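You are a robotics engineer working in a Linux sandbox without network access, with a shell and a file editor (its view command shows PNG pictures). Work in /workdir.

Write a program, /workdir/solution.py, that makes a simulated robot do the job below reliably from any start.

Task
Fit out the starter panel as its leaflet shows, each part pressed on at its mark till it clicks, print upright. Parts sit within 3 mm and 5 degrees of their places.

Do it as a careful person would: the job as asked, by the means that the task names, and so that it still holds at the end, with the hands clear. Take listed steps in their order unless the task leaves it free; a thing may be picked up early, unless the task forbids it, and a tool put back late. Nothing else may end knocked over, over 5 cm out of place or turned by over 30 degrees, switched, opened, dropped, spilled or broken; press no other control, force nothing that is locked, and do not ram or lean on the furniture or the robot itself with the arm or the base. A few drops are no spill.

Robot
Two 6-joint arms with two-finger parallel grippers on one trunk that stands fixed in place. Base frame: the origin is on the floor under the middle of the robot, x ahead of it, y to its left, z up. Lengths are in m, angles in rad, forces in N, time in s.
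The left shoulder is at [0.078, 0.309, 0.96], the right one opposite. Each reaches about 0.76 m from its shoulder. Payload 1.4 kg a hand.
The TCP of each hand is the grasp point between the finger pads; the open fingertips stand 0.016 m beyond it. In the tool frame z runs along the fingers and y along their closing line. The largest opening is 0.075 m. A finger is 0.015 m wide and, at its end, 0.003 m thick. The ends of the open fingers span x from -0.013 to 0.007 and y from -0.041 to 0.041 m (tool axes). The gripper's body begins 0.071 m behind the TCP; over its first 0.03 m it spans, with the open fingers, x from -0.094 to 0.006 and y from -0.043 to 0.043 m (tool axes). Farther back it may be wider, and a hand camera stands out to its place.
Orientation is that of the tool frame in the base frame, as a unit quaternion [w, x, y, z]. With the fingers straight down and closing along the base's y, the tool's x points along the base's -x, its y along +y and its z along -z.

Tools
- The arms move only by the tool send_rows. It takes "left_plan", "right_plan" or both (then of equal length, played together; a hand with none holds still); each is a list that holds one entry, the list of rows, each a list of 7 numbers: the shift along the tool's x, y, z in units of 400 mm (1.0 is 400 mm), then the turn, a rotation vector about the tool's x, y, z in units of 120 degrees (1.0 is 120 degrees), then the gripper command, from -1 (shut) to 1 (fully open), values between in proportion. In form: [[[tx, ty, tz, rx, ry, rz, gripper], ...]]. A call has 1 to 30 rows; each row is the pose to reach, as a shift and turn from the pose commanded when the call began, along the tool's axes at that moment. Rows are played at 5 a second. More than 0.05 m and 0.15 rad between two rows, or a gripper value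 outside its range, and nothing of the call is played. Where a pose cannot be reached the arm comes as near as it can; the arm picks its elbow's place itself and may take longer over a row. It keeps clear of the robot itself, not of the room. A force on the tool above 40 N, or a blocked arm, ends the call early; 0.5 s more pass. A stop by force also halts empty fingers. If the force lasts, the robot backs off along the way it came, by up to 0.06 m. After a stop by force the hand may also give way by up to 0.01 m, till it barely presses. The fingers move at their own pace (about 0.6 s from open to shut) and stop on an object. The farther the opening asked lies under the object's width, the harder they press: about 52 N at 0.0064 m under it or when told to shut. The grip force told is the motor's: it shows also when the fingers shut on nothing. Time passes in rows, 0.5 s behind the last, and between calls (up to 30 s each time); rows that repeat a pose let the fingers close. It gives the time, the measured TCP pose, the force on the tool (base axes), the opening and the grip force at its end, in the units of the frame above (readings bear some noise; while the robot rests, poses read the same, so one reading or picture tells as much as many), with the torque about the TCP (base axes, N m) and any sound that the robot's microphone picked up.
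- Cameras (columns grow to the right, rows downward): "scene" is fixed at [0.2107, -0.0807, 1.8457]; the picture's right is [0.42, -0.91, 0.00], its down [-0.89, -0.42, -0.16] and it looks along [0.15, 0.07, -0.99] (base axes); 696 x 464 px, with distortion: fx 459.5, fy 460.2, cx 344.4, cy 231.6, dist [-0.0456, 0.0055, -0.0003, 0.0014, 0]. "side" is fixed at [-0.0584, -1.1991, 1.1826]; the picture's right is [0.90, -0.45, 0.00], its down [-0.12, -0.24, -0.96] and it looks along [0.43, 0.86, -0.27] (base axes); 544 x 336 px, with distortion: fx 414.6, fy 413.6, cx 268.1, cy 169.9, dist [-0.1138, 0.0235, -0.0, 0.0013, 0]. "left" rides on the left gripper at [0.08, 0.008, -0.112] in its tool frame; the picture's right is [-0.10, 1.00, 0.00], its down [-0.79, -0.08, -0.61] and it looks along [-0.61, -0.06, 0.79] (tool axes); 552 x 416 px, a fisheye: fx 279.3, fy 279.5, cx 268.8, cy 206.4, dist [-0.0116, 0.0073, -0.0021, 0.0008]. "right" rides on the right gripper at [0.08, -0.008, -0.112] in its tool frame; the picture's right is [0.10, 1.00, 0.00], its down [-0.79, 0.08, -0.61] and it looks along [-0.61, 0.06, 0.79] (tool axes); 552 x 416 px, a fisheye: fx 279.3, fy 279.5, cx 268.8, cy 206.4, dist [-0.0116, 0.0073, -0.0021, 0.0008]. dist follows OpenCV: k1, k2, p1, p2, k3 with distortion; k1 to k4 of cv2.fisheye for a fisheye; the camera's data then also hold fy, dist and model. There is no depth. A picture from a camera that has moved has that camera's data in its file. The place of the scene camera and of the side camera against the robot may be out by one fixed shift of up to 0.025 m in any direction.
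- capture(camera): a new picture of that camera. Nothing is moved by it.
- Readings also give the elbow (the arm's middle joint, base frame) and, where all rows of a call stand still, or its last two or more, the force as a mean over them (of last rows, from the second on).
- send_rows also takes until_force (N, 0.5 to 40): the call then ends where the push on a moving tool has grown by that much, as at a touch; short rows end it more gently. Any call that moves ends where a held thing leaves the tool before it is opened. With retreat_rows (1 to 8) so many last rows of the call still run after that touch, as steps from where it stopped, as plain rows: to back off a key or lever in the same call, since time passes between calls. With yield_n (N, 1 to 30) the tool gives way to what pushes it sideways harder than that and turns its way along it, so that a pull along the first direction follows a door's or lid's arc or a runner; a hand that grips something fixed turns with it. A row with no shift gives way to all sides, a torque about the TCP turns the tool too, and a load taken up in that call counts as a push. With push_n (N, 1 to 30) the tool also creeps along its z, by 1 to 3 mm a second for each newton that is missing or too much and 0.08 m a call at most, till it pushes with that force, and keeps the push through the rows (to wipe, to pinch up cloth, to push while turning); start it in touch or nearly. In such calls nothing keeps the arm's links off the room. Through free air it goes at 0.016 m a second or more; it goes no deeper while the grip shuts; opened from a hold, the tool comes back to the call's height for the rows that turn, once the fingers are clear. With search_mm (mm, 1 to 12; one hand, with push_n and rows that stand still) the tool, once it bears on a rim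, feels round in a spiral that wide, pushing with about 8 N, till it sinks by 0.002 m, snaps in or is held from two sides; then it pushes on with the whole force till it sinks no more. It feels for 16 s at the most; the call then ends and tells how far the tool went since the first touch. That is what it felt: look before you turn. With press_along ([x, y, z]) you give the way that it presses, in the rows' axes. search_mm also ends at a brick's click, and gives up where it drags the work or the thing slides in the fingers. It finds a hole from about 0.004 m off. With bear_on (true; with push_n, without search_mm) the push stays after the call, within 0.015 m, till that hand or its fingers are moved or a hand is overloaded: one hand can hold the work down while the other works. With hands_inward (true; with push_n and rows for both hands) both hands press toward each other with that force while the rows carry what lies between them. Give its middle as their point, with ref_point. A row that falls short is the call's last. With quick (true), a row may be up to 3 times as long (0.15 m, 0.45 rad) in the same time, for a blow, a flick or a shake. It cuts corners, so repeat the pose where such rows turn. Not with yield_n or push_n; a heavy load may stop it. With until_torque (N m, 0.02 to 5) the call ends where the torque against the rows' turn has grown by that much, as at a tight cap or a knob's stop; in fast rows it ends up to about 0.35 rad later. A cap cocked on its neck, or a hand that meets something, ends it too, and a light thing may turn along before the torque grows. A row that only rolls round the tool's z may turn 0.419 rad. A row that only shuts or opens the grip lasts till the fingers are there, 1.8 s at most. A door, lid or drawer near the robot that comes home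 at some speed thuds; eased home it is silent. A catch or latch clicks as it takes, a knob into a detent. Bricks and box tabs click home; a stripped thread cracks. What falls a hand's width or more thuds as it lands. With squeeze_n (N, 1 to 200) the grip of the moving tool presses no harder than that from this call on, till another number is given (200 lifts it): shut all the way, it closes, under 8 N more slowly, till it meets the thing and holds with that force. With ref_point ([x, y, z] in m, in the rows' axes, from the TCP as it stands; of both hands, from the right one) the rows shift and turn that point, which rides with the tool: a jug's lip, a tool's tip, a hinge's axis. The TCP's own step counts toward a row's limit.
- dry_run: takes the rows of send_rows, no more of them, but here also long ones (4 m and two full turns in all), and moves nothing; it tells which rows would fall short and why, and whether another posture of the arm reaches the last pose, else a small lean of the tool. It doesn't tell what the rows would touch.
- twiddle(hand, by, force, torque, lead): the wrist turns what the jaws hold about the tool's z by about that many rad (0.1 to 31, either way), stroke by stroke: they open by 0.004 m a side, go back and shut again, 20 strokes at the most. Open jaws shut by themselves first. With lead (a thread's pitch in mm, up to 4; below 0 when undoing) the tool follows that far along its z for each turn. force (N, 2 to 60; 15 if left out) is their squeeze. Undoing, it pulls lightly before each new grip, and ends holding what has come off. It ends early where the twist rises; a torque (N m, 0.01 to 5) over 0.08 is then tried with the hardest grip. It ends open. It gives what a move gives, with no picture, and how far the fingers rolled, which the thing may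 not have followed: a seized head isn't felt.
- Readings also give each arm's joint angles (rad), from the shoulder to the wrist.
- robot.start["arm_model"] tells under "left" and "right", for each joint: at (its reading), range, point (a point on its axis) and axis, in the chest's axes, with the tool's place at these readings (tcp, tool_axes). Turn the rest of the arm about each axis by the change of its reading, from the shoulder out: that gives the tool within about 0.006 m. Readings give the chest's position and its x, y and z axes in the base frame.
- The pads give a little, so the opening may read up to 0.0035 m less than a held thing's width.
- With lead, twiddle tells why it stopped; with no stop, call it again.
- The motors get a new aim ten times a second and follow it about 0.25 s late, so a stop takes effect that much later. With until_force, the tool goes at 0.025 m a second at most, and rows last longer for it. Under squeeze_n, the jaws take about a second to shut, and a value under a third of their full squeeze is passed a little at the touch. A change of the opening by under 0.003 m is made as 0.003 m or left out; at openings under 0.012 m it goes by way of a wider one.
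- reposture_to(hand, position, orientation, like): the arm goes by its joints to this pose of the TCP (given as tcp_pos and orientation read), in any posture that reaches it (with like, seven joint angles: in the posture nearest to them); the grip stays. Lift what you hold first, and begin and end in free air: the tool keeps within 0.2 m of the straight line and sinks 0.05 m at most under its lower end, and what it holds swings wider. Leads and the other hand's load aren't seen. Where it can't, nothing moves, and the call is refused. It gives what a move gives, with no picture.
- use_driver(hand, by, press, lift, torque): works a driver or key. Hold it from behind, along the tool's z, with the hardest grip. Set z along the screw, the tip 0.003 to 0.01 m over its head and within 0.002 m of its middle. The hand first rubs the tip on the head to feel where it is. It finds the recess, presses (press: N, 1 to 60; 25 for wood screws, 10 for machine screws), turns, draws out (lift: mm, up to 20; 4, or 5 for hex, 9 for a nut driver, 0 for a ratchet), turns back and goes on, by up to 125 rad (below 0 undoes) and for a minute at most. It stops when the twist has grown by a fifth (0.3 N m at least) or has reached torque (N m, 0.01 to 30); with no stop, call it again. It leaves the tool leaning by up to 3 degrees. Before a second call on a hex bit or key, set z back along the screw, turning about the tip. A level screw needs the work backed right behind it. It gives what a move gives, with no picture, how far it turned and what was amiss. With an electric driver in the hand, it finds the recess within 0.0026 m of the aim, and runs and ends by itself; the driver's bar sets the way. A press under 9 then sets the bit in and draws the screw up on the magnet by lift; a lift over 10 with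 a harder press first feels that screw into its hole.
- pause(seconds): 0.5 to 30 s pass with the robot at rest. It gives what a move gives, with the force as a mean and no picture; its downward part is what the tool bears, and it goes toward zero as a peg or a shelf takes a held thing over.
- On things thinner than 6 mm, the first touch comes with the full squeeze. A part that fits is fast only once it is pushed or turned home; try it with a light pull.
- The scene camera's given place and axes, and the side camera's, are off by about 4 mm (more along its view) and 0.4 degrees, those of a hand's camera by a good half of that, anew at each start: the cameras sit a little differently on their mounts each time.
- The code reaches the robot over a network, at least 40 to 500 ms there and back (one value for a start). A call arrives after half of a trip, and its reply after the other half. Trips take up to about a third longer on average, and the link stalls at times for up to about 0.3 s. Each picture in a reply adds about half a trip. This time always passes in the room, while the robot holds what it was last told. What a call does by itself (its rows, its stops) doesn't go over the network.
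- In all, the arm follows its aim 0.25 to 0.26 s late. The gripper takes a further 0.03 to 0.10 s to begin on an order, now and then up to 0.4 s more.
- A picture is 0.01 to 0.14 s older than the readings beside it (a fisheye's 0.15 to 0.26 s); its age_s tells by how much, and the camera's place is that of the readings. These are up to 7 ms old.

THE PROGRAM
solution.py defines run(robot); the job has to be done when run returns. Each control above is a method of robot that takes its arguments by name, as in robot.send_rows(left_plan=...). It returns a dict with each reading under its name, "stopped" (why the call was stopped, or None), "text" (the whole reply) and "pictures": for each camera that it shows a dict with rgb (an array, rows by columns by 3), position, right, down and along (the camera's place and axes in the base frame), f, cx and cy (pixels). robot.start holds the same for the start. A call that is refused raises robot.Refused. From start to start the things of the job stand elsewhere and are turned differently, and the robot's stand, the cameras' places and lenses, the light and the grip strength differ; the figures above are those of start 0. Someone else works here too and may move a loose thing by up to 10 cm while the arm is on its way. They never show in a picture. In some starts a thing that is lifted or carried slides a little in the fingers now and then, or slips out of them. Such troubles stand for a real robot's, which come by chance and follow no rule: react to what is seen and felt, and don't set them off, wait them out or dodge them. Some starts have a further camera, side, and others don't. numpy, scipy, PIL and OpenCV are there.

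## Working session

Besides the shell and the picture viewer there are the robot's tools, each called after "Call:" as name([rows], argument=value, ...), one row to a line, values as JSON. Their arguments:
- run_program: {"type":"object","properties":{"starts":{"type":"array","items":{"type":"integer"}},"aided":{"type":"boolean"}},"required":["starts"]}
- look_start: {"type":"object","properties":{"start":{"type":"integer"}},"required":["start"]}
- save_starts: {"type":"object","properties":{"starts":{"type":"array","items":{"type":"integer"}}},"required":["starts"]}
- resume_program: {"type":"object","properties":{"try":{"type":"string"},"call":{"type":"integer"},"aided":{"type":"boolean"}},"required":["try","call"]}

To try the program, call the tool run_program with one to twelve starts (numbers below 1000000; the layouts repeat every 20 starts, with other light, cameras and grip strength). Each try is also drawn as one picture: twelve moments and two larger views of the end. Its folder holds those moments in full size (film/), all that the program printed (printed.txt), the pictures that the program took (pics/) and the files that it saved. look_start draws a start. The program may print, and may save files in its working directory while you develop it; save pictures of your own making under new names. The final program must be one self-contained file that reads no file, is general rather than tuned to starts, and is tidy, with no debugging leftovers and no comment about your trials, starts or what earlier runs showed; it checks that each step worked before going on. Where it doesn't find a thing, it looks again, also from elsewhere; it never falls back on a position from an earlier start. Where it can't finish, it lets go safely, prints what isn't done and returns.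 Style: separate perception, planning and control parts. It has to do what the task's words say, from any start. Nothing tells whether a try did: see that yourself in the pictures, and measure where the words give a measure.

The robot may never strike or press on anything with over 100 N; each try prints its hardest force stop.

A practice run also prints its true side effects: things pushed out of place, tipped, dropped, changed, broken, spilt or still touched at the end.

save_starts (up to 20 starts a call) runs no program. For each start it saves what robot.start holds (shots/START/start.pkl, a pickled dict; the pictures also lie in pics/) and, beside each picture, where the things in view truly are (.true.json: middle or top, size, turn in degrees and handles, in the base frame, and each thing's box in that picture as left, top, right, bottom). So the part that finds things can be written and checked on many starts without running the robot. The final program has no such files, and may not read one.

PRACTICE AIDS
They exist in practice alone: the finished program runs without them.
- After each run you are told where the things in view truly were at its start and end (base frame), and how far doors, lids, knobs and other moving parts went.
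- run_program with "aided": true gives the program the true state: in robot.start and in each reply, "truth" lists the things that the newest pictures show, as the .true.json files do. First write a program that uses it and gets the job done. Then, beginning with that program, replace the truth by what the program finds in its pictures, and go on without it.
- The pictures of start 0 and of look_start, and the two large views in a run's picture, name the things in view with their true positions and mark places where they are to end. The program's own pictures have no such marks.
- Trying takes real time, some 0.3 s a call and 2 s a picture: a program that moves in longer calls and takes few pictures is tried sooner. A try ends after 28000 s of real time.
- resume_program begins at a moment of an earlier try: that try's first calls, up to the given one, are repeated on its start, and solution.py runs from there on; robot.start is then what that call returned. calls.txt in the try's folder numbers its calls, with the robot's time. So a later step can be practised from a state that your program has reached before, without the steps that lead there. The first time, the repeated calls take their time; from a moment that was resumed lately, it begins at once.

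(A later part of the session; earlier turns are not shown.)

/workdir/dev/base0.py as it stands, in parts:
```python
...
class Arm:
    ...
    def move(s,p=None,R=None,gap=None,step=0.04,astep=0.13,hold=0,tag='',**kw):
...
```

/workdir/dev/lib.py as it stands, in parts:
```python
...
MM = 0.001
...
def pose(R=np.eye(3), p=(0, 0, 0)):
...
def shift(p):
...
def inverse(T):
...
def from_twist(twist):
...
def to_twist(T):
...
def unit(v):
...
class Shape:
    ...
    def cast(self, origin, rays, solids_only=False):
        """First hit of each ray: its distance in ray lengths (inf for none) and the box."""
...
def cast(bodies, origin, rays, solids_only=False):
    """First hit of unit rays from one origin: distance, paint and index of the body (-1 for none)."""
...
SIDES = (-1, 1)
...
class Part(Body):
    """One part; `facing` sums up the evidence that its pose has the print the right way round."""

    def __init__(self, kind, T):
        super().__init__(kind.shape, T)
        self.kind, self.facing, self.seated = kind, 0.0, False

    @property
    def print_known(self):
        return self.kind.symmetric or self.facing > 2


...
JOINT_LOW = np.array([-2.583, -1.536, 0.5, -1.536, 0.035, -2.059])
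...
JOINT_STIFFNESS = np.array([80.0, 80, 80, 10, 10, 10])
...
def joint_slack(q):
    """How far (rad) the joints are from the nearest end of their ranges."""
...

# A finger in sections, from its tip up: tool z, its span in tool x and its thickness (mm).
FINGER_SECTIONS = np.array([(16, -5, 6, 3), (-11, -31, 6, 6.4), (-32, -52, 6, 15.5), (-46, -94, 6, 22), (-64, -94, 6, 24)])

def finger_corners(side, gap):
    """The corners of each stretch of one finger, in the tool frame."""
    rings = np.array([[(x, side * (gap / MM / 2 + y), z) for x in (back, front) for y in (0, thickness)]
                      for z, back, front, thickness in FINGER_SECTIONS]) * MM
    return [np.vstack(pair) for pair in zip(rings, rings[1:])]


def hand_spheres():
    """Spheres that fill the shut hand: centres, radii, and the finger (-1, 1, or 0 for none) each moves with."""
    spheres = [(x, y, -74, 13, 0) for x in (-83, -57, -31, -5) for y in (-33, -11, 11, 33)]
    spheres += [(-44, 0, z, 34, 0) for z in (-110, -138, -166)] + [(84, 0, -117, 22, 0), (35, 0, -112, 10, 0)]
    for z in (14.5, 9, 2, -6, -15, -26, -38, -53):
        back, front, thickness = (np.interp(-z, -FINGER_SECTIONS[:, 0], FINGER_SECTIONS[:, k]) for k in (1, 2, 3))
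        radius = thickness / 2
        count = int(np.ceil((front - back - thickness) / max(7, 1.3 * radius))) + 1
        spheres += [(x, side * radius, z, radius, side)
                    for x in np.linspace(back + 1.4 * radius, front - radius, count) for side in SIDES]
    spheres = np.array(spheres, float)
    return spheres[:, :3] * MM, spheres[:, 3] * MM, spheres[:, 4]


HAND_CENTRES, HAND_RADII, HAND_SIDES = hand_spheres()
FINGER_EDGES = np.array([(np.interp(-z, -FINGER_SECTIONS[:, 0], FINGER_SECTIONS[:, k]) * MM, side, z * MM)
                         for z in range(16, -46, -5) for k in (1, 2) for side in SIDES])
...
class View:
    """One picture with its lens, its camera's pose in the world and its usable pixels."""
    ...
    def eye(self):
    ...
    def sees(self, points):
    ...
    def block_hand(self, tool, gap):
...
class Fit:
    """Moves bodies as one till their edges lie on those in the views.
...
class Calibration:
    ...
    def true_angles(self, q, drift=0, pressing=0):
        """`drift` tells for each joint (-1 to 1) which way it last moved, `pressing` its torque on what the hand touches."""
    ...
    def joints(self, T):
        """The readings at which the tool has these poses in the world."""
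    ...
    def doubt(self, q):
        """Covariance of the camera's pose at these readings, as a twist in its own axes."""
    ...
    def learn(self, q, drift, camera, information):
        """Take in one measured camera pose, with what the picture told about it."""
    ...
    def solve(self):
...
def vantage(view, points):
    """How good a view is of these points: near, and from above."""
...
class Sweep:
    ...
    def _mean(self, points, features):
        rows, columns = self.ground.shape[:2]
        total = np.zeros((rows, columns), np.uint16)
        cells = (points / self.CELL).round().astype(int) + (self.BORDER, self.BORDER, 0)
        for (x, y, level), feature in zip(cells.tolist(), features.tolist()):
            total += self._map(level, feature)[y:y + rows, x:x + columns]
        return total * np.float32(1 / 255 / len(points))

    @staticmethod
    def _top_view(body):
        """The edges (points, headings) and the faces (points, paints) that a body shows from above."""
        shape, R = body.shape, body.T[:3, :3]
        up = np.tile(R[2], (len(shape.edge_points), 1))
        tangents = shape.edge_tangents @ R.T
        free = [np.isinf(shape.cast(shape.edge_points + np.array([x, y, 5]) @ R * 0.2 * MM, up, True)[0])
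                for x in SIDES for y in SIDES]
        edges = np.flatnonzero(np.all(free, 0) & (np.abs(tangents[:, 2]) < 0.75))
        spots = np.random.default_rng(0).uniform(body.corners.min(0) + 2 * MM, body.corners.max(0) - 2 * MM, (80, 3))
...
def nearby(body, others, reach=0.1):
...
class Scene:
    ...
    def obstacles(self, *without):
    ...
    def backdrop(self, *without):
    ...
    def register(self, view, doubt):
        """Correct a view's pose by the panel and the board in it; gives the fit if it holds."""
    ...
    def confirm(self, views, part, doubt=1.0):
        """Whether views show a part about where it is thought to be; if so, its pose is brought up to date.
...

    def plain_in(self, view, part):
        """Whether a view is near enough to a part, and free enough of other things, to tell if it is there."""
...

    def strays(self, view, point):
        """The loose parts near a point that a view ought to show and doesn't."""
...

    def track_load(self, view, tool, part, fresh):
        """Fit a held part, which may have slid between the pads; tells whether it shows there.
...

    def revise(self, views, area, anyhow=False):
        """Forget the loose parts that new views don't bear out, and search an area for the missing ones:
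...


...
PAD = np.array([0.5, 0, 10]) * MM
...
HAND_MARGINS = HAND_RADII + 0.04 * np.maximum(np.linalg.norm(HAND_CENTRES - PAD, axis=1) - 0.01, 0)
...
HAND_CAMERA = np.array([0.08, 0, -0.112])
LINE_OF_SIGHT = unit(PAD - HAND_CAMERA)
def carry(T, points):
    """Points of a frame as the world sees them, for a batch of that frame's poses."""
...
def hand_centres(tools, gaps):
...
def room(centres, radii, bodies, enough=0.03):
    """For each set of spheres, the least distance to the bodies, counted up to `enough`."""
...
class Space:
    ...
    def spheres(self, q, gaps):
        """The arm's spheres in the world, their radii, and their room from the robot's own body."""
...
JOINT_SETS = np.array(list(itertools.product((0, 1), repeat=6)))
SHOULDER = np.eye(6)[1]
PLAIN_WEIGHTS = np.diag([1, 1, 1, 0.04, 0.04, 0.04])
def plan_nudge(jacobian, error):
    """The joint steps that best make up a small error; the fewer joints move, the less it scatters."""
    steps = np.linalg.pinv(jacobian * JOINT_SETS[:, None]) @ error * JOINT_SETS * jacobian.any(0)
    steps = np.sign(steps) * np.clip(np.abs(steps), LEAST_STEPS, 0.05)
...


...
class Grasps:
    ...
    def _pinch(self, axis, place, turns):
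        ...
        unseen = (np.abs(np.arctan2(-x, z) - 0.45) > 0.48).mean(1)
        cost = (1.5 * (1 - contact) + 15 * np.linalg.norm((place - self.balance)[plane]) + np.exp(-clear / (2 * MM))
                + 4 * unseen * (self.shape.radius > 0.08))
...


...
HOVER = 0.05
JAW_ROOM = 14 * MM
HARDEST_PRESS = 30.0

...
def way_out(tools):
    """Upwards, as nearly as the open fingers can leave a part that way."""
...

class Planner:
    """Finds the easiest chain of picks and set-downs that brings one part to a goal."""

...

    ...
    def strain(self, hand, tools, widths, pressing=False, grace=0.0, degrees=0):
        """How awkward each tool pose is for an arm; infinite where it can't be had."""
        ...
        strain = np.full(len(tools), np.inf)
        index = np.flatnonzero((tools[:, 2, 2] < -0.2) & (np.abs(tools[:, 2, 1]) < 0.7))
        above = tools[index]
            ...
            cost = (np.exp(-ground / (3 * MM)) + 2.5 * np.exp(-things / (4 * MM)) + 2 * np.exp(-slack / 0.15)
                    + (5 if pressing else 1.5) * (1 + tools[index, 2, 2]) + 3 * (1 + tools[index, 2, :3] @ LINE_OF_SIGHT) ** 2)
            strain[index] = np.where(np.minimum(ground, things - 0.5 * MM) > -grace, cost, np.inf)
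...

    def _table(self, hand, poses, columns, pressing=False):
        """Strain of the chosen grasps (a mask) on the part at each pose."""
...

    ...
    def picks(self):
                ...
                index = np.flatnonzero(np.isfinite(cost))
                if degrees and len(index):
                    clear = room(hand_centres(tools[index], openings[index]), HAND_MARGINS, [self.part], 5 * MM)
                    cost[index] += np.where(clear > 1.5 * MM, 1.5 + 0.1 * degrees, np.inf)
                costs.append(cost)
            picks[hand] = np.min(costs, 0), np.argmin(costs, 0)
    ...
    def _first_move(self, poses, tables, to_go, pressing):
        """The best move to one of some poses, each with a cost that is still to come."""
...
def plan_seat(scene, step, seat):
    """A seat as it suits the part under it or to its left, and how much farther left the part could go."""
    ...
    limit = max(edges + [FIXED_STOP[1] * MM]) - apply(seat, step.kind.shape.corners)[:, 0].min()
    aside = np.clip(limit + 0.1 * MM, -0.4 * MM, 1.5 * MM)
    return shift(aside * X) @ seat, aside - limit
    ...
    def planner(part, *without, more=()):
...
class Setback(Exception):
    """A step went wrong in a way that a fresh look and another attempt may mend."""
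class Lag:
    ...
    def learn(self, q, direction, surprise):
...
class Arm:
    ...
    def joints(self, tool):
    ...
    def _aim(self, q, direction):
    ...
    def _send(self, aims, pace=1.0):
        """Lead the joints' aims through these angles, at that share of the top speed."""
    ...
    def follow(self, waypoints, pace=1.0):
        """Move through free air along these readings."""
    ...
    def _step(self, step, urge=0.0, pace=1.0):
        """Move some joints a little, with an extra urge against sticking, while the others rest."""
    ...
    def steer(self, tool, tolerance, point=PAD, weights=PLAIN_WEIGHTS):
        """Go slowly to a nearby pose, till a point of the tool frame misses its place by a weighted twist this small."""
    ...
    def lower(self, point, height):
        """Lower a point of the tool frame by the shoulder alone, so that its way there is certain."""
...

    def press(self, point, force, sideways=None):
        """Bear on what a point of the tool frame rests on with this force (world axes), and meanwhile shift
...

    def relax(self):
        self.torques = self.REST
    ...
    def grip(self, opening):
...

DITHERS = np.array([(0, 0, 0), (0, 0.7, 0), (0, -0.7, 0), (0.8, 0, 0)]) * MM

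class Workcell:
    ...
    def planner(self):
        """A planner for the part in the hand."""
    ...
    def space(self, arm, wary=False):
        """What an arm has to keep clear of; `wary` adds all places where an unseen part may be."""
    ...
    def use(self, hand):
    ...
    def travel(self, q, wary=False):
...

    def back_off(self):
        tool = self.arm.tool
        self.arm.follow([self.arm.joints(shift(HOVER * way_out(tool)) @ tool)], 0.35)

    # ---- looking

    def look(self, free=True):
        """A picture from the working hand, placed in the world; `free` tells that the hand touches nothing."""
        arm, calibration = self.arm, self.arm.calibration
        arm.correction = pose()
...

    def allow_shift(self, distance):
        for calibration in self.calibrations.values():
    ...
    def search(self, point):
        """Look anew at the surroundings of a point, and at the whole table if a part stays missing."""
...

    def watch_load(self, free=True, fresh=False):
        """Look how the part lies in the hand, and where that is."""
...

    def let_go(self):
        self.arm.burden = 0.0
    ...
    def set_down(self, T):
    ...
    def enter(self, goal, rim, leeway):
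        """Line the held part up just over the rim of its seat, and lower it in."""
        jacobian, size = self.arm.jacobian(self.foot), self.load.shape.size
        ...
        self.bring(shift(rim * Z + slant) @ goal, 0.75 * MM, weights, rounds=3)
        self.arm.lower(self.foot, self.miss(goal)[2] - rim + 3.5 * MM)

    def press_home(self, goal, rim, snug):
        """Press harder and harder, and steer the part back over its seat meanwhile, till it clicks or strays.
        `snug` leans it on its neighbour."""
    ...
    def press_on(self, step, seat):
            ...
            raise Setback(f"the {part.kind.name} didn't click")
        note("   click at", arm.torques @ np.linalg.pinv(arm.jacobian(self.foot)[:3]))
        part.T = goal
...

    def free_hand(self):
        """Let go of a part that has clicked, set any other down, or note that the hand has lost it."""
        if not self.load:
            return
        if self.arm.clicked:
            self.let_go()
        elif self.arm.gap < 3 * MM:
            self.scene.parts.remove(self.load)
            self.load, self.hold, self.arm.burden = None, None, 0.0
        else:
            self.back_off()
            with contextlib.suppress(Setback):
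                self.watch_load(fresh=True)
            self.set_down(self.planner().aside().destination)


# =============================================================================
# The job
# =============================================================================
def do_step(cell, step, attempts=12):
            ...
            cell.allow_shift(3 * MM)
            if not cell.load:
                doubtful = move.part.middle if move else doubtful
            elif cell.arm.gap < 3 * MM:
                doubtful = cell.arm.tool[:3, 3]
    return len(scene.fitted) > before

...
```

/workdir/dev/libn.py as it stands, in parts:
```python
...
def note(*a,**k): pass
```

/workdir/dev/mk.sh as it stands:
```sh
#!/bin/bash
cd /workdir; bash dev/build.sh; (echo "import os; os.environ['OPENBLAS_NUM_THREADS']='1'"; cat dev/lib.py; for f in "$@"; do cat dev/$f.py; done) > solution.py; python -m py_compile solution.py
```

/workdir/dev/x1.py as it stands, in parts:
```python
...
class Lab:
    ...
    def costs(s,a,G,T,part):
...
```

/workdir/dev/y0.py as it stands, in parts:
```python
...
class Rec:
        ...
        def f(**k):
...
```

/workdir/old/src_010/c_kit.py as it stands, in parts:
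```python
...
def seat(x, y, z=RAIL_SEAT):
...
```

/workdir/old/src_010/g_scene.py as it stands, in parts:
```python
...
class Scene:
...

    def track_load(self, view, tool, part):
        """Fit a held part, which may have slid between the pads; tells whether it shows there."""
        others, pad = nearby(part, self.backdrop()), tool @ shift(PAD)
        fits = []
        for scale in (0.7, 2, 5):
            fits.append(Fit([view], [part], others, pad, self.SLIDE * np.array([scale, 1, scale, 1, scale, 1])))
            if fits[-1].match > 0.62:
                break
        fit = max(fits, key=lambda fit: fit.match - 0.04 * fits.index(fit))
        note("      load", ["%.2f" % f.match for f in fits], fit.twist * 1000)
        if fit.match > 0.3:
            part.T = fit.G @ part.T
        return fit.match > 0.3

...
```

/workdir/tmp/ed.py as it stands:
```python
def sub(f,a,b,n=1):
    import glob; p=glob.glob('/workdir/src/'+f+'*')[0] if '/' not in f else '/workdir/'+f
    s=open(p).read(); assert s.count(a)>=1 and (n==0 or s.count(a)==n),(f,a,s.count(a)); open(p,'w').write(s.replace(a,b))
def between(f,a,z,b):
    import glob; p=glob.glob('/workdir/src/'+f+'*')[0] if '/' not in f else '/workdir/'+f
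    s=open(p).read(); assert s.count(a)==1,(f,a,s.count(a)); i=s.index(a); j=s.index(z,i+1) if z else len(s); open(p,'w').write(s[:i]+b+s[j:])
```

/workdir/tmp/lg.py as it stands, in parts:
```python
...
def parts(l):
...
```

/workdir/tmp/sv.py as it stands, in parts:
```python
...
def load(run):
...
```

```bash
cd /workdir/tmp; grep -n "STEP 1 " -A8 ../runs/013_start22/out.txt | head -12 | cut -c1-200; grep -n "STEP 0 " -A9 ../runs/013_start37/out.txt | cut -c1-190 | head -70; grep -n "STEP 0 " -A8 ../runs/013_start20/out.txt | cut -c1-190 | head -40
```

```text
40:STEP 1 narrow breaker right press cost 18.9 at [-325.6   64.9   29.5] up [-0.  0.  1.] z [-0.9  0.  -0.4] pad [ 0.   0.  56.6] y [ 0. -1. -0.] # 137 cpu 36 min 7
41-f5.6     #139 m0.00 e0.0      confirm narrow breaker 0.56 moved 3.5 0.8
42-f4.0 4.0 2.9     #142 m0.99 e0.0      confirm narrow breaker 0.00 moved 0.5 0.1
43-  SETBACK the narrow breaker isn't where it was
44-  SEARCH [-323.4   67.5   28.6] []
45-f2.6 f6.7     #147 m0.66 e1.3f1.7     #149 m0.66 e0.6f2.6     #151 m0.77 e1.2f2.2     #153 m0.70 e0.7f3.3     #155 m0.89 e0.7      confirm narrow breaker 0.79 moved 3.2 0.7
46-      confirm timer 0.62 moved 0.3 0.4
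47:STEP 1 narrow breaker right press cost 18.9 at [-325.7   65.2   29.2] up [ 0. -0.  1.] z [-0.9 -0.  -0.4] pad [ 0.   0.  56.6] y [ 0. -1. -0.] # 155 cpu 39 min 8
48-f2.3 f11.8     #160 m0.00 e0.0      confirm narrow breaker 0.51 moved 2.2 1.7
49-f2.1 2.1     #162 m0.98 e1.1      confirm narrow breaker 0.00 moved 0.2 0.1
50-  SETBACK the narrow breaker isn't where it was
51-  SEARCH [-325.1   67.3   28.9] []
2:STEP 0 wide breaker left down cost 14.9 at [-176.   164.4   14.3] up [ 1.  -0.1 -0.1] z [ 0.1  0.1 -1. ] pad [ 22.  -35.5  23. ] y [0. 0. 1.] # 75 cpu 30 min 3
3-f2.7 f4.2     #79 m0.82 e2.0      confirm wide breaker 0.85 moved 0.9 0.2
4-f0.6 0.6     #81 m0.75 e1.7      confirm wide breaker 0.79 moved 0.2 0.1
5-f1.8 1.8 2.0 1.8 1.8    gap 45.6 of 46.0
6-f3.5     #88 m0.82 e1.6      load ['0.85'] [-1.3  0.6 -0.7 13.7  0.5 12.2] chi 617
7-   then False 12.9 [-193.    78.5   18.7] z [-0.1  0.2 -1. ]
8-f2.3 f1.4 2.0     #91 m0.75 e0.7      load ['0.89'] [ 0.1  0.1 -0.   1.9 -2.9  2.5] chi 3
9-   at [-0.8 -1.9 -0.9 -9.1 -3.9  5.6] 2.3
10-f1.3     #97 m0.79 e0.9      confirm wide breaker 0.87 moved 0.8 1.5
11:STEP 0 wide breaker left down cost 10.5 at [-225.5   54.9   18.6] up [1. 0. 0.] z [ 0.7  0.4 -0.6] pad [17.   0.  56.6] y [0. 1. 0.] # 97 cpu 32 min 4
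12-f2.0     #99 m0.47 e1.8      confirm wide breaker 0.65 moved 1.7 0.5
13-f1.5 1.5     #101 m0.45 e1.5      confirm wide breaker 0.62 moved 0.8 0.2
14-f11.5 11.8 11.5 11.4 11.2   SETBACK something is in the way of the left hand
15-  SEARCH [-223.4   54.8   19.7] ['end stop']
16-f0.8     #107 m0.84 e1.8f2.1     #109 m0.84 e1.3f2.1     #111 m0.84 e1.4f2.4     #113 m0.80 e1.7f2.9     #115 m0.83 e0.6      confirm wide breaker 0.75 moved 3.9 3.5
17-      confirm narrow breaker 0.76 moved 0.2 0.4
18:STEP 0 wide breaker left down cost 11.8 at [-221.6   58.2   18.7] up [ 1.  0. -0.] z [ 0.7  0.4 -0.6] pad [17.   0.  56.6] y [0. 1. 0.] # 115 cpu 40 min 5
19-f2.3     #117 m0.48 e2.2      confirm wide breaker 0.16 moved 2.7 2.9
20-  SETBACK the wide breaker isn't where it was
21-  SEARCH [-221.6   58.2   18.7] []
22-f0.8     #119 m0.84 e0.7f1.5     #121 m0.85 e0.8f2.3     #123 m0.84 e1.1f2.2     #125 m0.79 e1.1f1.1     #127 m0.81 e1.5      confirm wide breaker 0.10 moved 1.4 5.2
23-      confirm narrow breaker 0.67 moved 0.4 0.4
24-      confirm end stop 0.36 moved 3.5 11.5
25-f2.1     #129 m0.87 e1.9f2.6     #131 m0.87 e1.7f2.3     #133 m0.86 e1.6f1.8     #135 m0.84 e0.9f0.5     #137 m0.85 e1.0f1.3     #139 m0.90 e1.2f0.8     #141 m0.85 e0.9f1.2     #143 m0.87
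26-      confirm narrow breaker 0.82 moved 0.4 0.2
27-      confirm green terminal 0.80 moved 0.3 0.1
--
40:STEP 0 wide breaker left down cost 15.0 at [-269.6   62.    18.7] up [1. 0. 0.] z [-0.1  0.2 -1. ] pad [ 22.  -35.5  23. ] y [0. 0. 1.] # 172 cpu 59 min 7
41-f2.8 f0.3     #176 m0.74 e0.7      confirm wide breaker 0.86 moved 0.6 0.3
42-f0.8 0.8     #178 m0.68 e1.0      confirm wide breaker 0.77 moved 0.7 0.0
43-f1.9 1.9 1.7 1.7 1.7    gap 45.6 of 46.0
44-f4.5     #185 m0.73 e1.3      load ['0.87'] [-0.3  0.6 -0.5  4.3  4.6  6.3] chi 91
45-   then False 12.9 [-193.    78.5   18.7] z [-0.1  0.2 -1. ]
46-f3.9 f2.2 2.7 1.7     #189 m0.73 e0.6      load ['0.89'] [ 0.   0.   0.1 -0.1 -1.4  1.3] chi 1
47-   at [ 0.8 -1.5 -0.3 -6.4 -4.8  1.2] 1.8
48-f1.0     #195 m0.78 e0.9      confirm wide breaker 0.88 moved 0.8 1.6
49:STEP 0 wide breaker left down cost 10.3 at [-224.1   54.9   18.5] up [ 1.  0. -0.] z [ 0.7  0.4 -0.6] pad [17.   0.  56.6] y [0. 1. 0.] # 195 cpu 62 min 8
50-f3.8     #197 m0.43 e1.7      confirm wide breaker 0.68 moved 0.6 0.4
51-f0.9 1.0     #199 m0.37 e0.0      confirm wide breaker 0.62 moved 0.6 0.2
52-f9.2 9.4 9.2 8.8 8.8   SETBACK something is in the way of the left hand
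53-  SEARCH [-223.4   55.2   19. ] []
54-f0.5     #205 m0.84 e0.9f1.7     #207 m0.84 e0.9f2.2     #209 m0.83 e1.0f3.2     #211 m0.79 e1.5f3.3     #213 m0.80 e1.0      confirm narrow breaker 0.77 moved 0.1 0.4
55-      confirm relay socket 0.75 moved 0.5 0.2
56-      confirm timer 0.81 moved 0.3 0.4
57-      confirm wide breaker 0.79 moved 4.8 3.1
58:STEP 0 wide breaker left down cost 11.7 at [-220.7   59.1   18.8] up [ 1. -0. -0.] z [ 0.7  0.4 -0.6] pad [17.   0.  56.6] y [0. 1. 0.] # 213 cpu 64 min 9
59-f0.7     #215 m0.43 e2.7      confirm wide breaker 0.65 moved 0.8 0.4
60-f0.7 0.8     #217 m0.50 e1.6      confirm wide breaker 0.61 moved 2.5 0.3
61-f7.9 8.1 8.1 7.7 7.6   SETBACK something is in the way of the left hand
62-FAILED 0
63-STEP 1 narrow breaker left press cost 2.6 at [-325.7  -55.1   29.2] up [ 0. -0.  1.] z [ 0. -0. -1.] pad [ 0.   0.  36.5] y [-1. -0.  0.] # 221 cpu 66 min 9
64-f4.4     #223 m0.64 e1.1      confirm narrow breaker 0.23 moved 2.7 3.1
65-  SETBACK the narrow breaker isn't where it was
66-  SEARCH [-325.7  -55.1   29.2] []
67-f0.6     #225 m0.81 e2.6f2.3     #227 m0.80 e2.7f1.2     #229 m0.82 e0.8f1.5     #231 m0.76 e0.6f1.4     #233 m0.76 e0.3      confirm duct cover 0.76 moved 0.3 0.2
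2:STEP 0 wide breaker left down cost 18.7 at [-196.7  158.6    9.7] up [ 1.  0. -0.] z [-0.2  0.3 -0.9] pad [22.  35.5 23. ] y [-0.  0. -1.] # 73 cpu 31 min 3
3-f3.4 f7.1     #77 m0.94 e5.0      confirm wide breaker 0.82 moved 5.6 10.9
4-  SETBACK the wide breaker isn't where it was
5-  SEARCH [-199.2  155.8   13.9] []
6-f5.1     #79 m0.93 e3.0f6.0     #81 m0.96 e4.0f1.7     #83 m0.86 e2.3f2.0     #85 m0.76 e2.5f2.6     #87 m0.98 e1.1      confirm timer 0.60 moved 0.5 0.5
7-      confirm wide breaker 0.73 moved 2.3 0.5
8:STEP 0 wide breaker left down cost 25.0 at [-197.6  154.9   15.2] up [ 1.   0.  -0.2] z [ 0.2  0.5 -0.8] pad [22.   0.  62.7] y [-0. -1. -0.] # 87 cpu 35 min 4
9-f3.7     #89 m0.84 e4.8      confirm wide breaker 0.84 moved 0.8 1.2
10-f2.9 2.9 11.0 6.6 4.6 3.0 2.5     #96 m0.82 e3.8      confirm wide breaker 0.77 moved 0.7 0.4
11-f2.0 2.0 1.7 0.6    gap 47.2 of 44.6
12-f13.8     #102 m0.82 e5.8      load ['0.17', '0.18', '0.21'] [  0.3  -0.1  -1.7   3.4  24.  -11.2] chi 367
13-  SETBACK the wide breaker doesn't show in the hand as it was taken
14-f116.3     #105 m0.58 e7.6      load ['0.71'] [   0.9    0.1   -1.7  -40.6 -133.1  -15.9] chi 4934
15-f2.2 f1.9 2.0     #108 m0.56 e4.0      load ['0.80'] [  0.1   0.2  -0.2   0.5 -25.8  -8.3] chi 513
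16-   at [ -3.2   2.3  -1.3  27.3 -29.   16.8] 4.5
--
20:STEP 0 wide breaker left down cost 14.2 at [-183.4   57.8   18.6] up [ 1.  0. -0.] z [ 0.2  0.2 -1. ] pad [17.   0.  56.6] y [-0. -1. -0.] # 116 cpu 37 min 6
21-f1.7     #118 m0.79 e3.6      confirm wide breaker 0.86 moved 0.5 0.3
22-f3.1 3.1 9.7 1.6     #122 m0.75 e1.7      confirm wide breaker 0.79 moved 0.1 0.2
23-f1.0 1.0    gap 44.8 of 44.6
24-f4.9     #126 m0.79 e2.3      load ['0.84'] [ 0.2  0.2  0.2 -0.6  2.1  1.3] chi 71
25-   then False 12.7 [-214.7   72.6   18.7] z [ 0.2 -0.1 -1. ]
26-f3.9 f1.8 2.0     #130 m0.77 e0.9      load ['0.84'] [-0.1 -0.   0.1 -1.6  0.6  0.4] chi 2
27-   at [ 0.4 -2.5 -1.6 -6.7 -4.7  1. ] 3.0
28-f1.9     #136 m0.74 e3.9      confirm wide breaker 0.82 moved 1.0 0.8
29:STEP 0 wide breaker right press cost 9.5 at [-180.5   55.6   18.6] up [1. 0. 0.] z [-0.7  0.2 -0.7] pad [17.   0.  56.6] y [0. 1. 0.] # 136 cpu 39 min 7
30-f1.7 f4.2     #142 m0.86 e1.5      confirm wide breaker 0.75 moved 1.3 0.6
31-f2.9 2.8     #144 m0.84 e1.6      confirm wide breaker 0.72 moved 0.5 0.3
32-f13.0 13.0 14.0 13.8 13.6   SETBACK something is in the way of the right hand
33-  SEARCH [-181.5   56.    19. ] []
34-f1.0 f4.0     #153 m0.87 e2.6f2.4     #155 m0.86 e2.5f1.6     #157 m0.87 e1.5f0.4     #159 m0.82 e2.3f2.2     #161 m0.95 e1.7      confirm contactor 0.74 moved 0.2 0.5
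35-      confirm narrow breaker 0.71 moved 0.3 0.5
36-      confirm timer 0.64 moved 1.3 0.4
37-      confirm wide breaker 0.77 moved 4.7 5.7
38:STEP 0 wide breaker right press cost 9.8 at [-178.6   59.7   18.7] up [ 1. -0.  0.] z [-0.7  0.2 -0.7] pad [17.   0.  56.6] y [0. 1. 0.] # 161 cpu 41 min 8
39-f3.8 f4.4     #166 m0.92 e0.7      confirm wide breaker 0.78 moved 0.4 0.5
40-f2.6 2.6     #168 m0.81 e1.0      confirm wide breaker 0.68 moved 0.6 0.3
41-f11.9 11.9 12.5 14.5 11.4   SETBACK something is in the way of the right hand
42-FAILED 0
43-STEP 1 narrow breaker left press cost 7.0 at [-325.5  -55.2   29.4] up [-0. -0.  1.] z [-0.   0.5 -0.9] pad [ 0.  0. 16.] y [-1. -0. -0.] # 172 cpu 43 min 8
```

```bash
cd /workdir/tmp; python sh.py 013_start22 139,142 013_start37 117,127,199,223; cat k9.py | head -30
```

```text
from lg import *
R=collections.defaultdict(list)
for r,l,i in pickle.load(open('tmp/rest.pkl','rb'))[::2]:
    S=scene(l); p=S.parts[i]; v=view(l)
    t=copy.copy(p); m=verify([v],t,S.backdrop(p),1.0,.15)
    f=[]
    for d in ((.012,0,0),(0,.015,0),(.04,.03,0)):
        t=copy.copy(p); t.T=shift(d)@p.T; mm=verify([v],t,S.backdrop(p),1.0,.15); f.append(mm if apart(t.T,p.T)[0]>.006 else 0)
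    R[p.kind.name,p.T[2,2]>.9].append((m,*f))
for k in sorted(R):
    a=np.array(R[k]); print('%-36s'%str(k),len(a),np.percentile(a[:,0],[0,20,50]).round(2),'wrong',a[:,1:].max(0))
```

View /workdir/tmp/a.png

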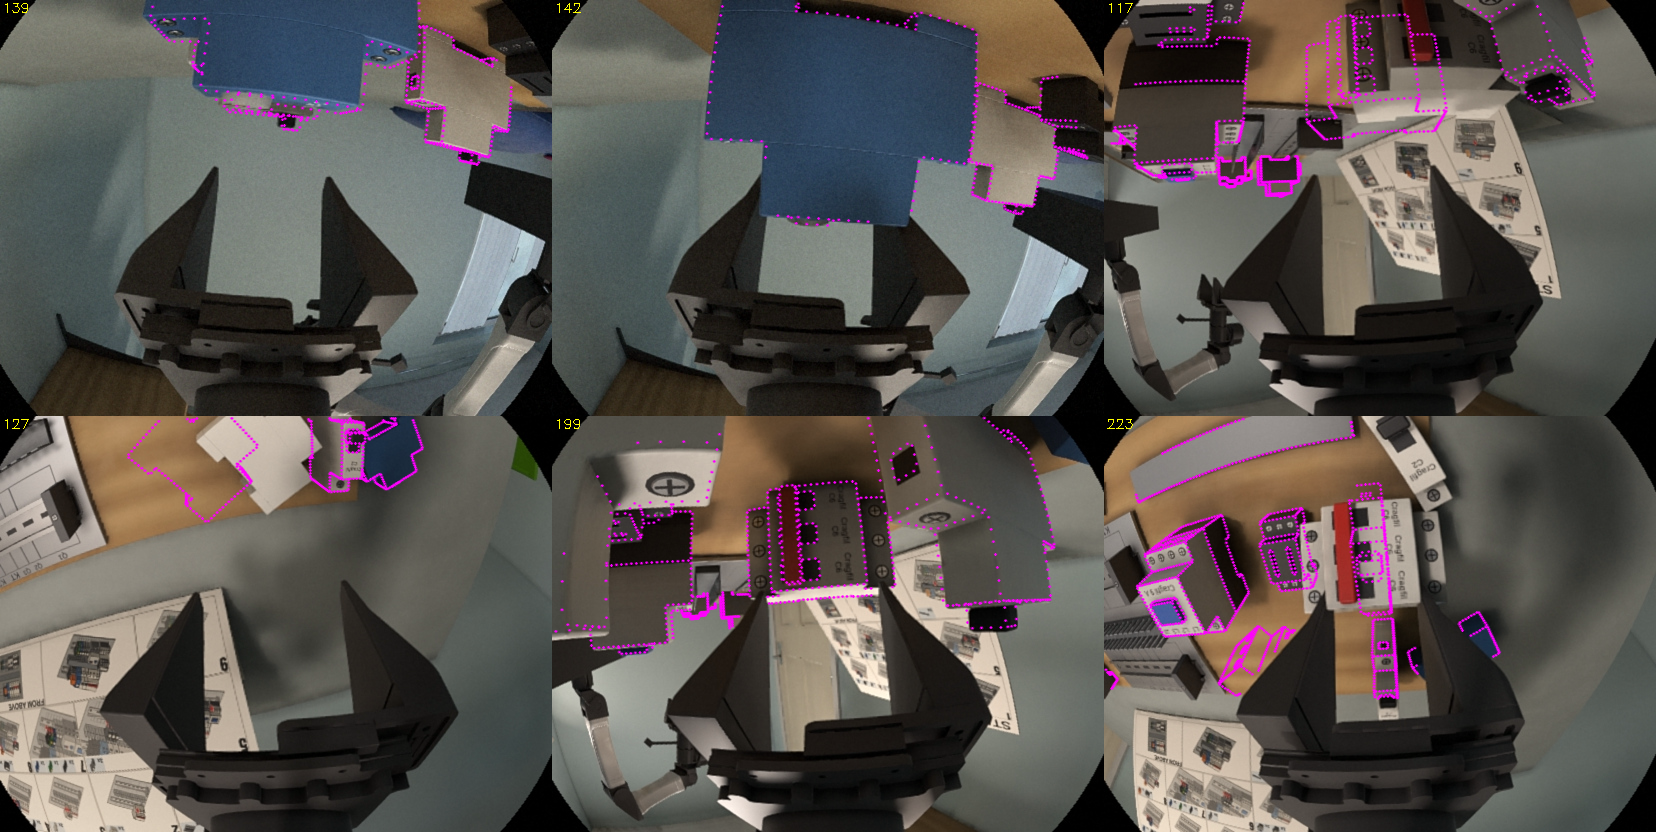

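```bash
cd /workdir; cp -r src old/src_013; cd tmp; cat > e20.py <<'E'
from ed import *
# ---- hull
between('d_','# A finger in sections','def finger_corners','''# A finger in sections, from its tip up: tool z, its span in tool x and its thickness (mm); and its convex hull.
FINGER_SECTIONS = np.array([(16, -5, 6, 3), (-11, -31, 6, 6.4), (-32, -52, 6, 15.5), (-46, -94, 6, 22), (-64, -94, 6, 24)])
FINGER_HULL = np.array([(16, -6, 7, 3), (-46, -94, 7, 20), (-64, -94, 7, 24)])


def finger_section(z):
    return [np.interp(-z, -FINGER_HULL[:, 0], FINGER_HULL[:, k]) for k in (1, 2, 3)]


''')
sub('d_','(np.interp(-z, -FINGER_SECTIONS[:, 0], FINGER_SECTIONS[:, k]) for k in (1, 2, 3))','finger_section(z)')
between('d_','FINGER_EDGES = ',None,'FINGER_EDGES = np.array([(x * MM, side, z * MM) for z in range(16, -46, -4) for x in finger_section(z)[:2] for side in SIDES])\n')
# ---- planner
sub('i_','(tools[:, 2, 2] < -0.2) & (np.abs(tools[:, 2, 1]) < 0.7)','(tools[:, 2, 2] < -0.25) & (np.abs(tools[:, 2, 1]) < 0.7)')
sub('i_','''3 * (1 + tools[index, 2, :3] @ LINE_OF_SIGHT) ** 2)''','''6 * (1 + tools[index, 2, :3] @ LINE_OF_SIGHT) ** 2
                    + 3 * pressing * np.exp((JOINT_LOW[2] - q[:, 2]) / 0.3))''')
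between('i_','''                if degrees and len(index):''','''                costs.append(cost)''','''                if len(index):
                    cost[index] += self._pick_hazards(tools[index], openings[index], degrees)
''')
sub('i_','''    @staticmethod
    def _opening''','''    def _pick_hazards(self, tools, openings, degrees):
        """The cost of a blocked view, of a hold like one that has failed, and of coming in askew."""
        cost = 4.0 * (room(carry(tools, np.linspace(HAND_CAMERA, PAD, 10)[1:-1]), 3 * MM, self.obstacles) < 0)
        for reach in self.part.fumbled:
            cost += 3 * (np.abs(carry(tools - self.part.T @ reach, np.array([PAD, HAND_CAMERA]))).max((1, 2)) < 0.025)
        if degrees:
            clear = room(hand_centres(tools, openings), HAND_MARGINS, [self.part], 5 * MM)
            cost += np.where(clear > 1.5 * MM, 1.5 + 0.1 * degrees + 2 * np.exp(-clear / (2 * MM)), np.inf)
        return cost

    @staticmethod
    def _opening''')
sub('h_','+ np.exp(-clear / (2 * MM))','+ 2 * np.exp(-clear / (2 * MM))')
sub('c_','''    """One part; `facing` sums up the evidence that its pose has the print the right way round."""''','''    """One part.  `facing` sums up the evidence that its pose has the print the right way round;
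    `fumbled` lists the tool poses, in its frame, in which picking it has failed."""''')
sub('c_','self.kind, self.facing, self.seated = kind, 0.0, False','self.kind, self.facing, self.seated, self.fumbled = kind, 0.0, False, []')
sub('i_','-0.4 * MM, 1.5 * MM)','-0.3 * MM, 0.9 * MM)')
# ---- scene
between('g_scene','    SLIDE = ','    KNOCK','')
between('g_scene','    def plain_in','    def strays','''    def shown(self, view, part):
        """The share of a part that lies in a view and isn't behind other things."""
        rays = unit(0.7 * part.corners + 0.3 * part.middle - view.eye)
        return (view.sees(part.corners) & (cast([part] + self.backdrop(part), view.eye, rays, True)[2] == 0)).mean()

    def plain_in(self, view, part):
        """Whether a view is near enough to a part, and free enough of other things, to tell if it is there."""
        return vantage(view, part.middle) > 4 and self.shown(view, part) > 0.8

''')
between('g_scene','    def track_load','    def revise','''    def track_load(self, view, tool, part):
        """Fit a held part, which may have slid between the pads, most likely downwards; tells whether it shows there."""
        others, pad = nearby(part, self.backdrop()), tool @ shift(PAD)
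        ways = np.pad([np.cross(LINE_OF_SIGHT, Y), LINE_OF_SIGHT, tool[2, :3] * (1, 0, 1)], ((0, 0), (0, 3))).T * MM
        fits = [Fit([view], [part], others, pad, (ways * np.square(slides)) @ ways.T + np.diag([0, 0.6 * MM, 0, 0.012, swing, 0.012]) ** 2)
                for *slides, swing in ((1.4, 0.5, 0, 0.035), (1.4, 0.5, 6, 0.08), (8, 4, 6, 0.25))]
        fit = max(fits, key=lambda fit: fit.match - 0.04 * fits.index(fit))
        note("      load", ["%.2f" % f.match for f in fits], fit.twist * 1000)
        if fit.match > 0.3:
            part.T = fit.G @ part.T
        return fit.match > 0.3

''')
# ---- arm
sub('h_','SHOULDER = np.eye(6)[1]','SHOULDER, LIGHT_JOINTS = np.eye(6)[1], np.array([1, 0, 0, 1, 1, 0])')
sub('h_',' * JOINT_SETS * jacobian.any(0)',' * JOINT_SETS')
between('k_','    def press(','    def relax','''    def stir(self, point, offset):
        """Urge a point of the tool frame round a place beside it in a widening spiral, so lightly that anything stops it."""
        spiral = np.r_[np.linspace(0, 1, 37), 0.6, 0.2, 0] * np.exp(6j * np.pi * np.minimum(np.arange(40) / 36, 1))
        jacobian = self.jacobian(point)[:2]
        compliance = jacobian * LIGHT_JOINTS / JOINT_STIFFNESS
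        forces = 1.3 * np.c_[spiral.real, spiral.imag] + np.clip(np.linalg.solve(compliance @ jacobian.T, offset), -1, 1)
        steps = forces @ compliance
        self._send([self._aim(self.centred + step, np.sign(change)) for step, change in zip(steps, np.diff(steps, axis=0, prepend=0))])

    def press(self, point, force):
        """Bear on what a point of the tool frame rests on with this force (world axes).  The shoulder takes up the arm's give."""
        jacobian = self.jacobian(point)
        before = self.calibration.true_angles(self.q, self.drift, self.torques)
        self.torques = force @ jacobian[:3]
        give = jacobian[2] @ (self.calibration.true_angles(self.q, self.drift, self.torques) - before)
        self._step(SHOULDER * (max(give, 0) / -jacobian[2, 1] + 0.002), pace=0.3)

''')
# ---- skills
sub('l_','DITHERS = np.array([(0, 0, 0), (0, 0.7, 0), (0, -0.7, 0), (0.8, 0, 0)]) * MM','DITHERS = np.array([(0, 0, 0), (-1, 0.4, 0), (1, -0.4, 0), (-0.5, -0.7, 0), (0.5, 0.7, 0)]) * MM')
between('l_','    def look(self','    def allow_shift','''    def look(self):
        """A picture from the working hand, placed in the world."""
        arm, calibration = self.arm, self.arm.calibration
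        arm.correction = pose()
        view = View(self.robot.capture(camera=arm.hand)["pictures"][arm.hand], arm.tool @ calibration.mount)
        view.block_hand(arm.tool, arm.gap)
        self.place_load()
        note(before=view.T)
        fit = self.scene.register(view, 2 * calibration.doubt(arm.q))
        if fit:
            calibration.learn(arm.q, arm.drift, view.T, fit.information)
        arm.correction = view.T @ inverse(calibration.mount) @ inverse(arm.tool)
        self.place_load()
        note(look=(self, view))
        return view

    def place_load(self):
        if self.load:
            self.load.T = self.arm.tool @ inverse(self.hold.grasp)

''')
between('l_','    def watch_load','    def let_go','''    def watch_load(self):
        """Look how the part lies in the hand, and where that is."""
        view = self.look()
        if self.arm.gap < EMPTY_GAP or not self.scene.track_load(view, self.arm.tool, self.load):
            raise Setback(f"the {self.load.kind.name} doesn't show in the hand as it was taken")
        self.hold = self.hold._replace(grasp=inverse(self.load.T) @ self.arm.tool)
        note(held_T=self.load.T)
        return view

    def miss(self, T):
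        """By what twist, about its own origin and in the world's axes, the held part misses a pose."""
        self.place_load()
        return to_twist(shift(-T[:3, 3]) @ self.load.T @ pose(T[:3, :3].T))

    # ---- handling

    def check_pick(self, part, hold):
        """Look whether a part, and those round it, are still where a hold can take it."""
        view, scene = self.look(), self.scene
        if not scene.confirm([view], part) and scene.shown(view, part) > 0.3:
            raise Setback(f"the {part.kind.name} isn't where it was")
        if not Planner(self.calibrations, scene.obstacles(part), part).allows(hold):
            raise Setback(f"the {part.kind.name} can't be taken that way after all")
        strays = [other for other in scene.strays(view, part.middle) if other not in self.suspects]
        if strays:
            self.suspects += strays
            raise Setback(f"the {strays[0].kind.name} near the {part.kind.name} isn't where it was")

    def grasp(self, part, hold):
        """From above, bring the fingers round a part, clear of its shoulders till the last, and shut them."""
        arm = self.arm
        for height, aside in ((14 * MM, SHOULDER_ROOM), (0, 0)):
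            self.check_pick(part, hold)
            arm.steer(approach(part, hold, height, aside), 1.8 * MM + 0.08 * height)
        slide = to_twist(inverse(part.T @ hold.reach @ shift(PAD)) @ arm.tool @ shift(PAD)) * (1, 0, 1, 0, 1, 0)
        arm.grip(0)
        note("   gap %.1f of %.1f" % (arm.gap * 1000, hold.width * 1000))
        if abs(arm.gap - hold.width) > 4 * MM:
            raise Setback(f"the fingers didn't shut on the {part.kind.name} as they should")
        self.load, self.hold = part, hold._replace(grasp=hold.grasp @ shift(PAD) @ from_twist(slide) @ shift(-PAD))
        arm.burden, arm.clicked = part.kind.weight, False

    def pick(self, part, hold):
        arm = self.use(hold.hand)
        arm.opening = hold.opening
        self.travel(arm.calibration.joints(approach(part, hold, HOVER, SHOULDER_ROOM)))
        try:
            self.grasp(part, hold)
        except Setback:
            part.fumbled.append(hold.reach)
            arm.grip(hold.opening)
            raise
        finally:
            self.back_off()
        self.watch_load()

    def bring(self, T, tolerance, weights=PLAIN_WEIGHTS, rounds=1):
        """Steer the held part to a nearby pose, and look whether it is there."""
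        for _ in range(rounds):
            self.arm.steer(T @ self.hold.grasp, 0.8 * tolerance, self.foot, weights)
            self.look()
            note("   at", self.miss(T) * 1000, "%.1f" % (np.linalg.norm(weights @ self.miss(T)) * 1000), held_T=self.load.T)
            if np.linalg.norm(weights @ self.miss(T)) < tolerance:
                break

''')
between('l_','    def press_home','        note("   click at"','''    def press_home(self, seat):
        """Press harder and harder, leaning a little towards the middle of the seat, till the part clicks or strays."""
        lean = np.clip(-1500 * self.miss(seat)[:2], -2, 2)
        for force in np.linspace(12, HARDEST_PRESS, 4):
            note("   F%.0f" % force, self.miss(seat) * 1000)
            if self.arm.clicked or np.abs(self.miss(seat)[:2]).max() > 4.5 * MM:
                break
            self.arm.press(self.foot, np.r_[lean, -force])

    def press_on(self, step, seat):
        arm, part = self.arm, self.load
        over = shift(10 * MM * X + HOVER * Z) @ seat
        self.travel(arm.calibration.joints(over @ self.hold.grasp))
        for dither in DITHERS:
            view = self.watch_load()
            if not self.planner().can_press(seat):
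                raise Setback(f"the {part.kind.name} has slid in the fingers")
            for base in self.scene.fitted:
                if step.base and base.kind is step.base.kind:
                    self.scene.confirm([view], base, 0.3)
            goal, leeway = plan_seat(self.scene, step, seat)
            note("   goal", to_twist(inverse(seat) @ goal) * 1000, "leeway %.1f" % (leeway * 1000), goal=(goal, step.rim))
            self.bring(shift(4 * MM * X + (step.rim + 8 * MM) * Z) @ goal, 3 * MM)
            self.enter(shift(dither) @ goal, step.rim, leeway)
            self.press_home(goal if step.base else seat)
            if arm.clicked:
                break
            arm.follow([arm.joints(over @ self.hold.grasp)], 0.35)
            if arm.clicked:
                break
        else:
            raise Setback(f"the {part.kind.name} didn't click")
''')
sub('l_','''        self.arm.lower(self.foot, self.miss(goal)[2] - rim + 3.5 * MM)
''','''        self.arm.lower(self.foot, self.miss(goal)[2] - rim + 3.5 * MM)
        note("   low", self.miss(goal) * 1000)
        self.arm.stir(self.foot, -self.miss(goal)[:2])
''')
sub('l_','and lower it in."""','lower it, and feel for the place where it catches."""')
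between('l_','    def free_hand','''

# ====''','''    def free_hand(self):
        """Let go of a part that has clicked, set any other down, or look for it if the hand has lost it."""
        if not self.load:
            return
        self.arm.grip(0)
        if self.arm.clicked:
            self.let_go()
        elif self.arm.gap < EMPTY_GAP:
            self.scene.parts.remove(self.load)
            self.load, self.hold, self.arm.burden = None, None, 0.0
            self.back_off()
            self.search(self.arm.tool[:3, 3])
        else:
            self.back_off()
            with contextlib.suppress(Setback):
                self.watch_load()
            self.set_down(self.planner().aside().destination)
''')
sub('l_','''            if not cell.load:
                doubtful = move.part.middle if move else doubtful
            elif cell.arm.gap < 3 * MM:
                doubtful = cell.arm.tool[:3, 3]
''','''            if move and not cell.load:
                doubtful = move.part.middle
''')
sub('l_','DITHERS = ','EMPTY_GAP = 3 * MM\nDITHERS = ')
sub('i_','JAW_ROOM = 14 * MM','JAW_ROOM, SHOULDER_ROOM = 14 * MM, 4 * MM')
sub('i_','HARDEST_PRESS = 30.0','HARDEST_PRESS = 31.0')
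sub('i_','''class Planner:''','''def approach(part, hold, height, aside):
    """A tool pose on the way to a hold: so high over it, and so far towards the part's top."""
    tool = part.T @ shift(aside * Z) @ hold.reach
    return shift(height * way_out(tool)) @ tool


class Planner:''')
sub('i_','''    def _table(''','''    def allows(self, hold):
        """Whether a hold, chosen earlier, will still do."""
        tools, widths = (self.part.T @ hold.reach)[None], np.array([hold.opening - JAW_ROOM])
        return np.isfinite(self.strain(hold.hand, tools, widths, grace=3 * MM)[0])

    def can_press(self, seat):
        """Whether the part can be pressed on as it lies in the hand."""
        return np.isfinite(self._first_move(seat[None], None, 0, True).cost)

    def _table(''')
E
python e20.py && bash ../dev/mk.sh y0 && cat p1.py
```

```text
from sv import *
def lean(T): return np.degrees(np.arctan2(-T[2,0],-T[2,2]))
for n in sys.argv[1:]:
    C,lT,P=pickle.load(open(f'tmp/w_{n}.pkl','rb')); S=Scene(); S.parts=[Part(KIND[k],T) for k,T in P]; S.leaflet=Body(LEAFLET,lT); t0=time.time(); out=[]
    for p in S.parts: p.facing=5
    for step in STEPS:
        kind,seat=step[:2]
        o=''; sp=[]
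        for i in range(7):
            m=plan_step(C,S,step,sp)
            if not m: o+=' FAIL'; part=[p for p in S.loose if p.kind is kind][0]; break
            part=m.part; sp.append(part); k=part.kind
            o+=' '+k.name[:2]+k.name[-1]+('^' if part.T[2,2]>.8 else '_')+'%s%.0f(%d>%d)'%(m.hold.hand[0].upper(),m.cost,lean(part.T@m.hold.grasp),lean(m.destination@m.hold.grasp))+'~'*(not np.allclose(m.hold.reach,m.hold.grasp)); part.T=m.destination
            if m.pressing: break
        part.T=seat; part.seated=True; out.append(o)
    print(n,'%.0fs'%(time.time()-t0),' |'.join(out),flush=True)
```

```bash
cd /workdir/tmp; cat > e21.py <<'E'
from ed import *
between('l_','    def back_off','    # ---- looking','''    def back_off(self):
        """Raise the hand a little, as far as the arm's reach and the robot's own body let it."""
        arm = self.arm
        q = np.array([arm.joints(shift(share * HOVER * way_out(arm.tool)) @ arm.tool) for share in (1, 0.7, 0.4)])
        free = (joint_slack(q) > 0) & (self.space(arm).spheres(q, arm.gap)[2] > -5 * MM)
        if free.any():
            arm.follow([q[free.argmax()]], 0.35)

''')
sub('l_','''        for height, aside in ((14 * MM, SHOULDER_ROOM), (0, 0)):
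            self.check_pick(part, hold)
            arm.steer(approach(part, hold, height, aside), 1.8 * MM + 0.08 * height)
''','''        arm.steer(approach(part, hold, 14 * MM, SHOULDER_ROOM), 3 * MM)
        self.check_pick(part, hold)
        arm.steer(part.T @ hold.reach, 1.8 * MM)
''')
sub('l_','''        try:
            self.grasp(''','''        self.check_pick(part, hold)
        try:
            self.grasp(''')
E
python e21.py && bash ../dev/mk.sh y0; cd /workdir; (python tmp/p1.py 20 21 22 23 25 > tmp/pa.txt & python tmp/p1.py 27 30 32 34 37 > tmp/pb.txt; wait); cat tmp/pa.txt tmp/pb.txt
```

```text
Still running in the background as job /tmp/bash_jobs.1000/2e28edfe2f97 (pid 5882).
```

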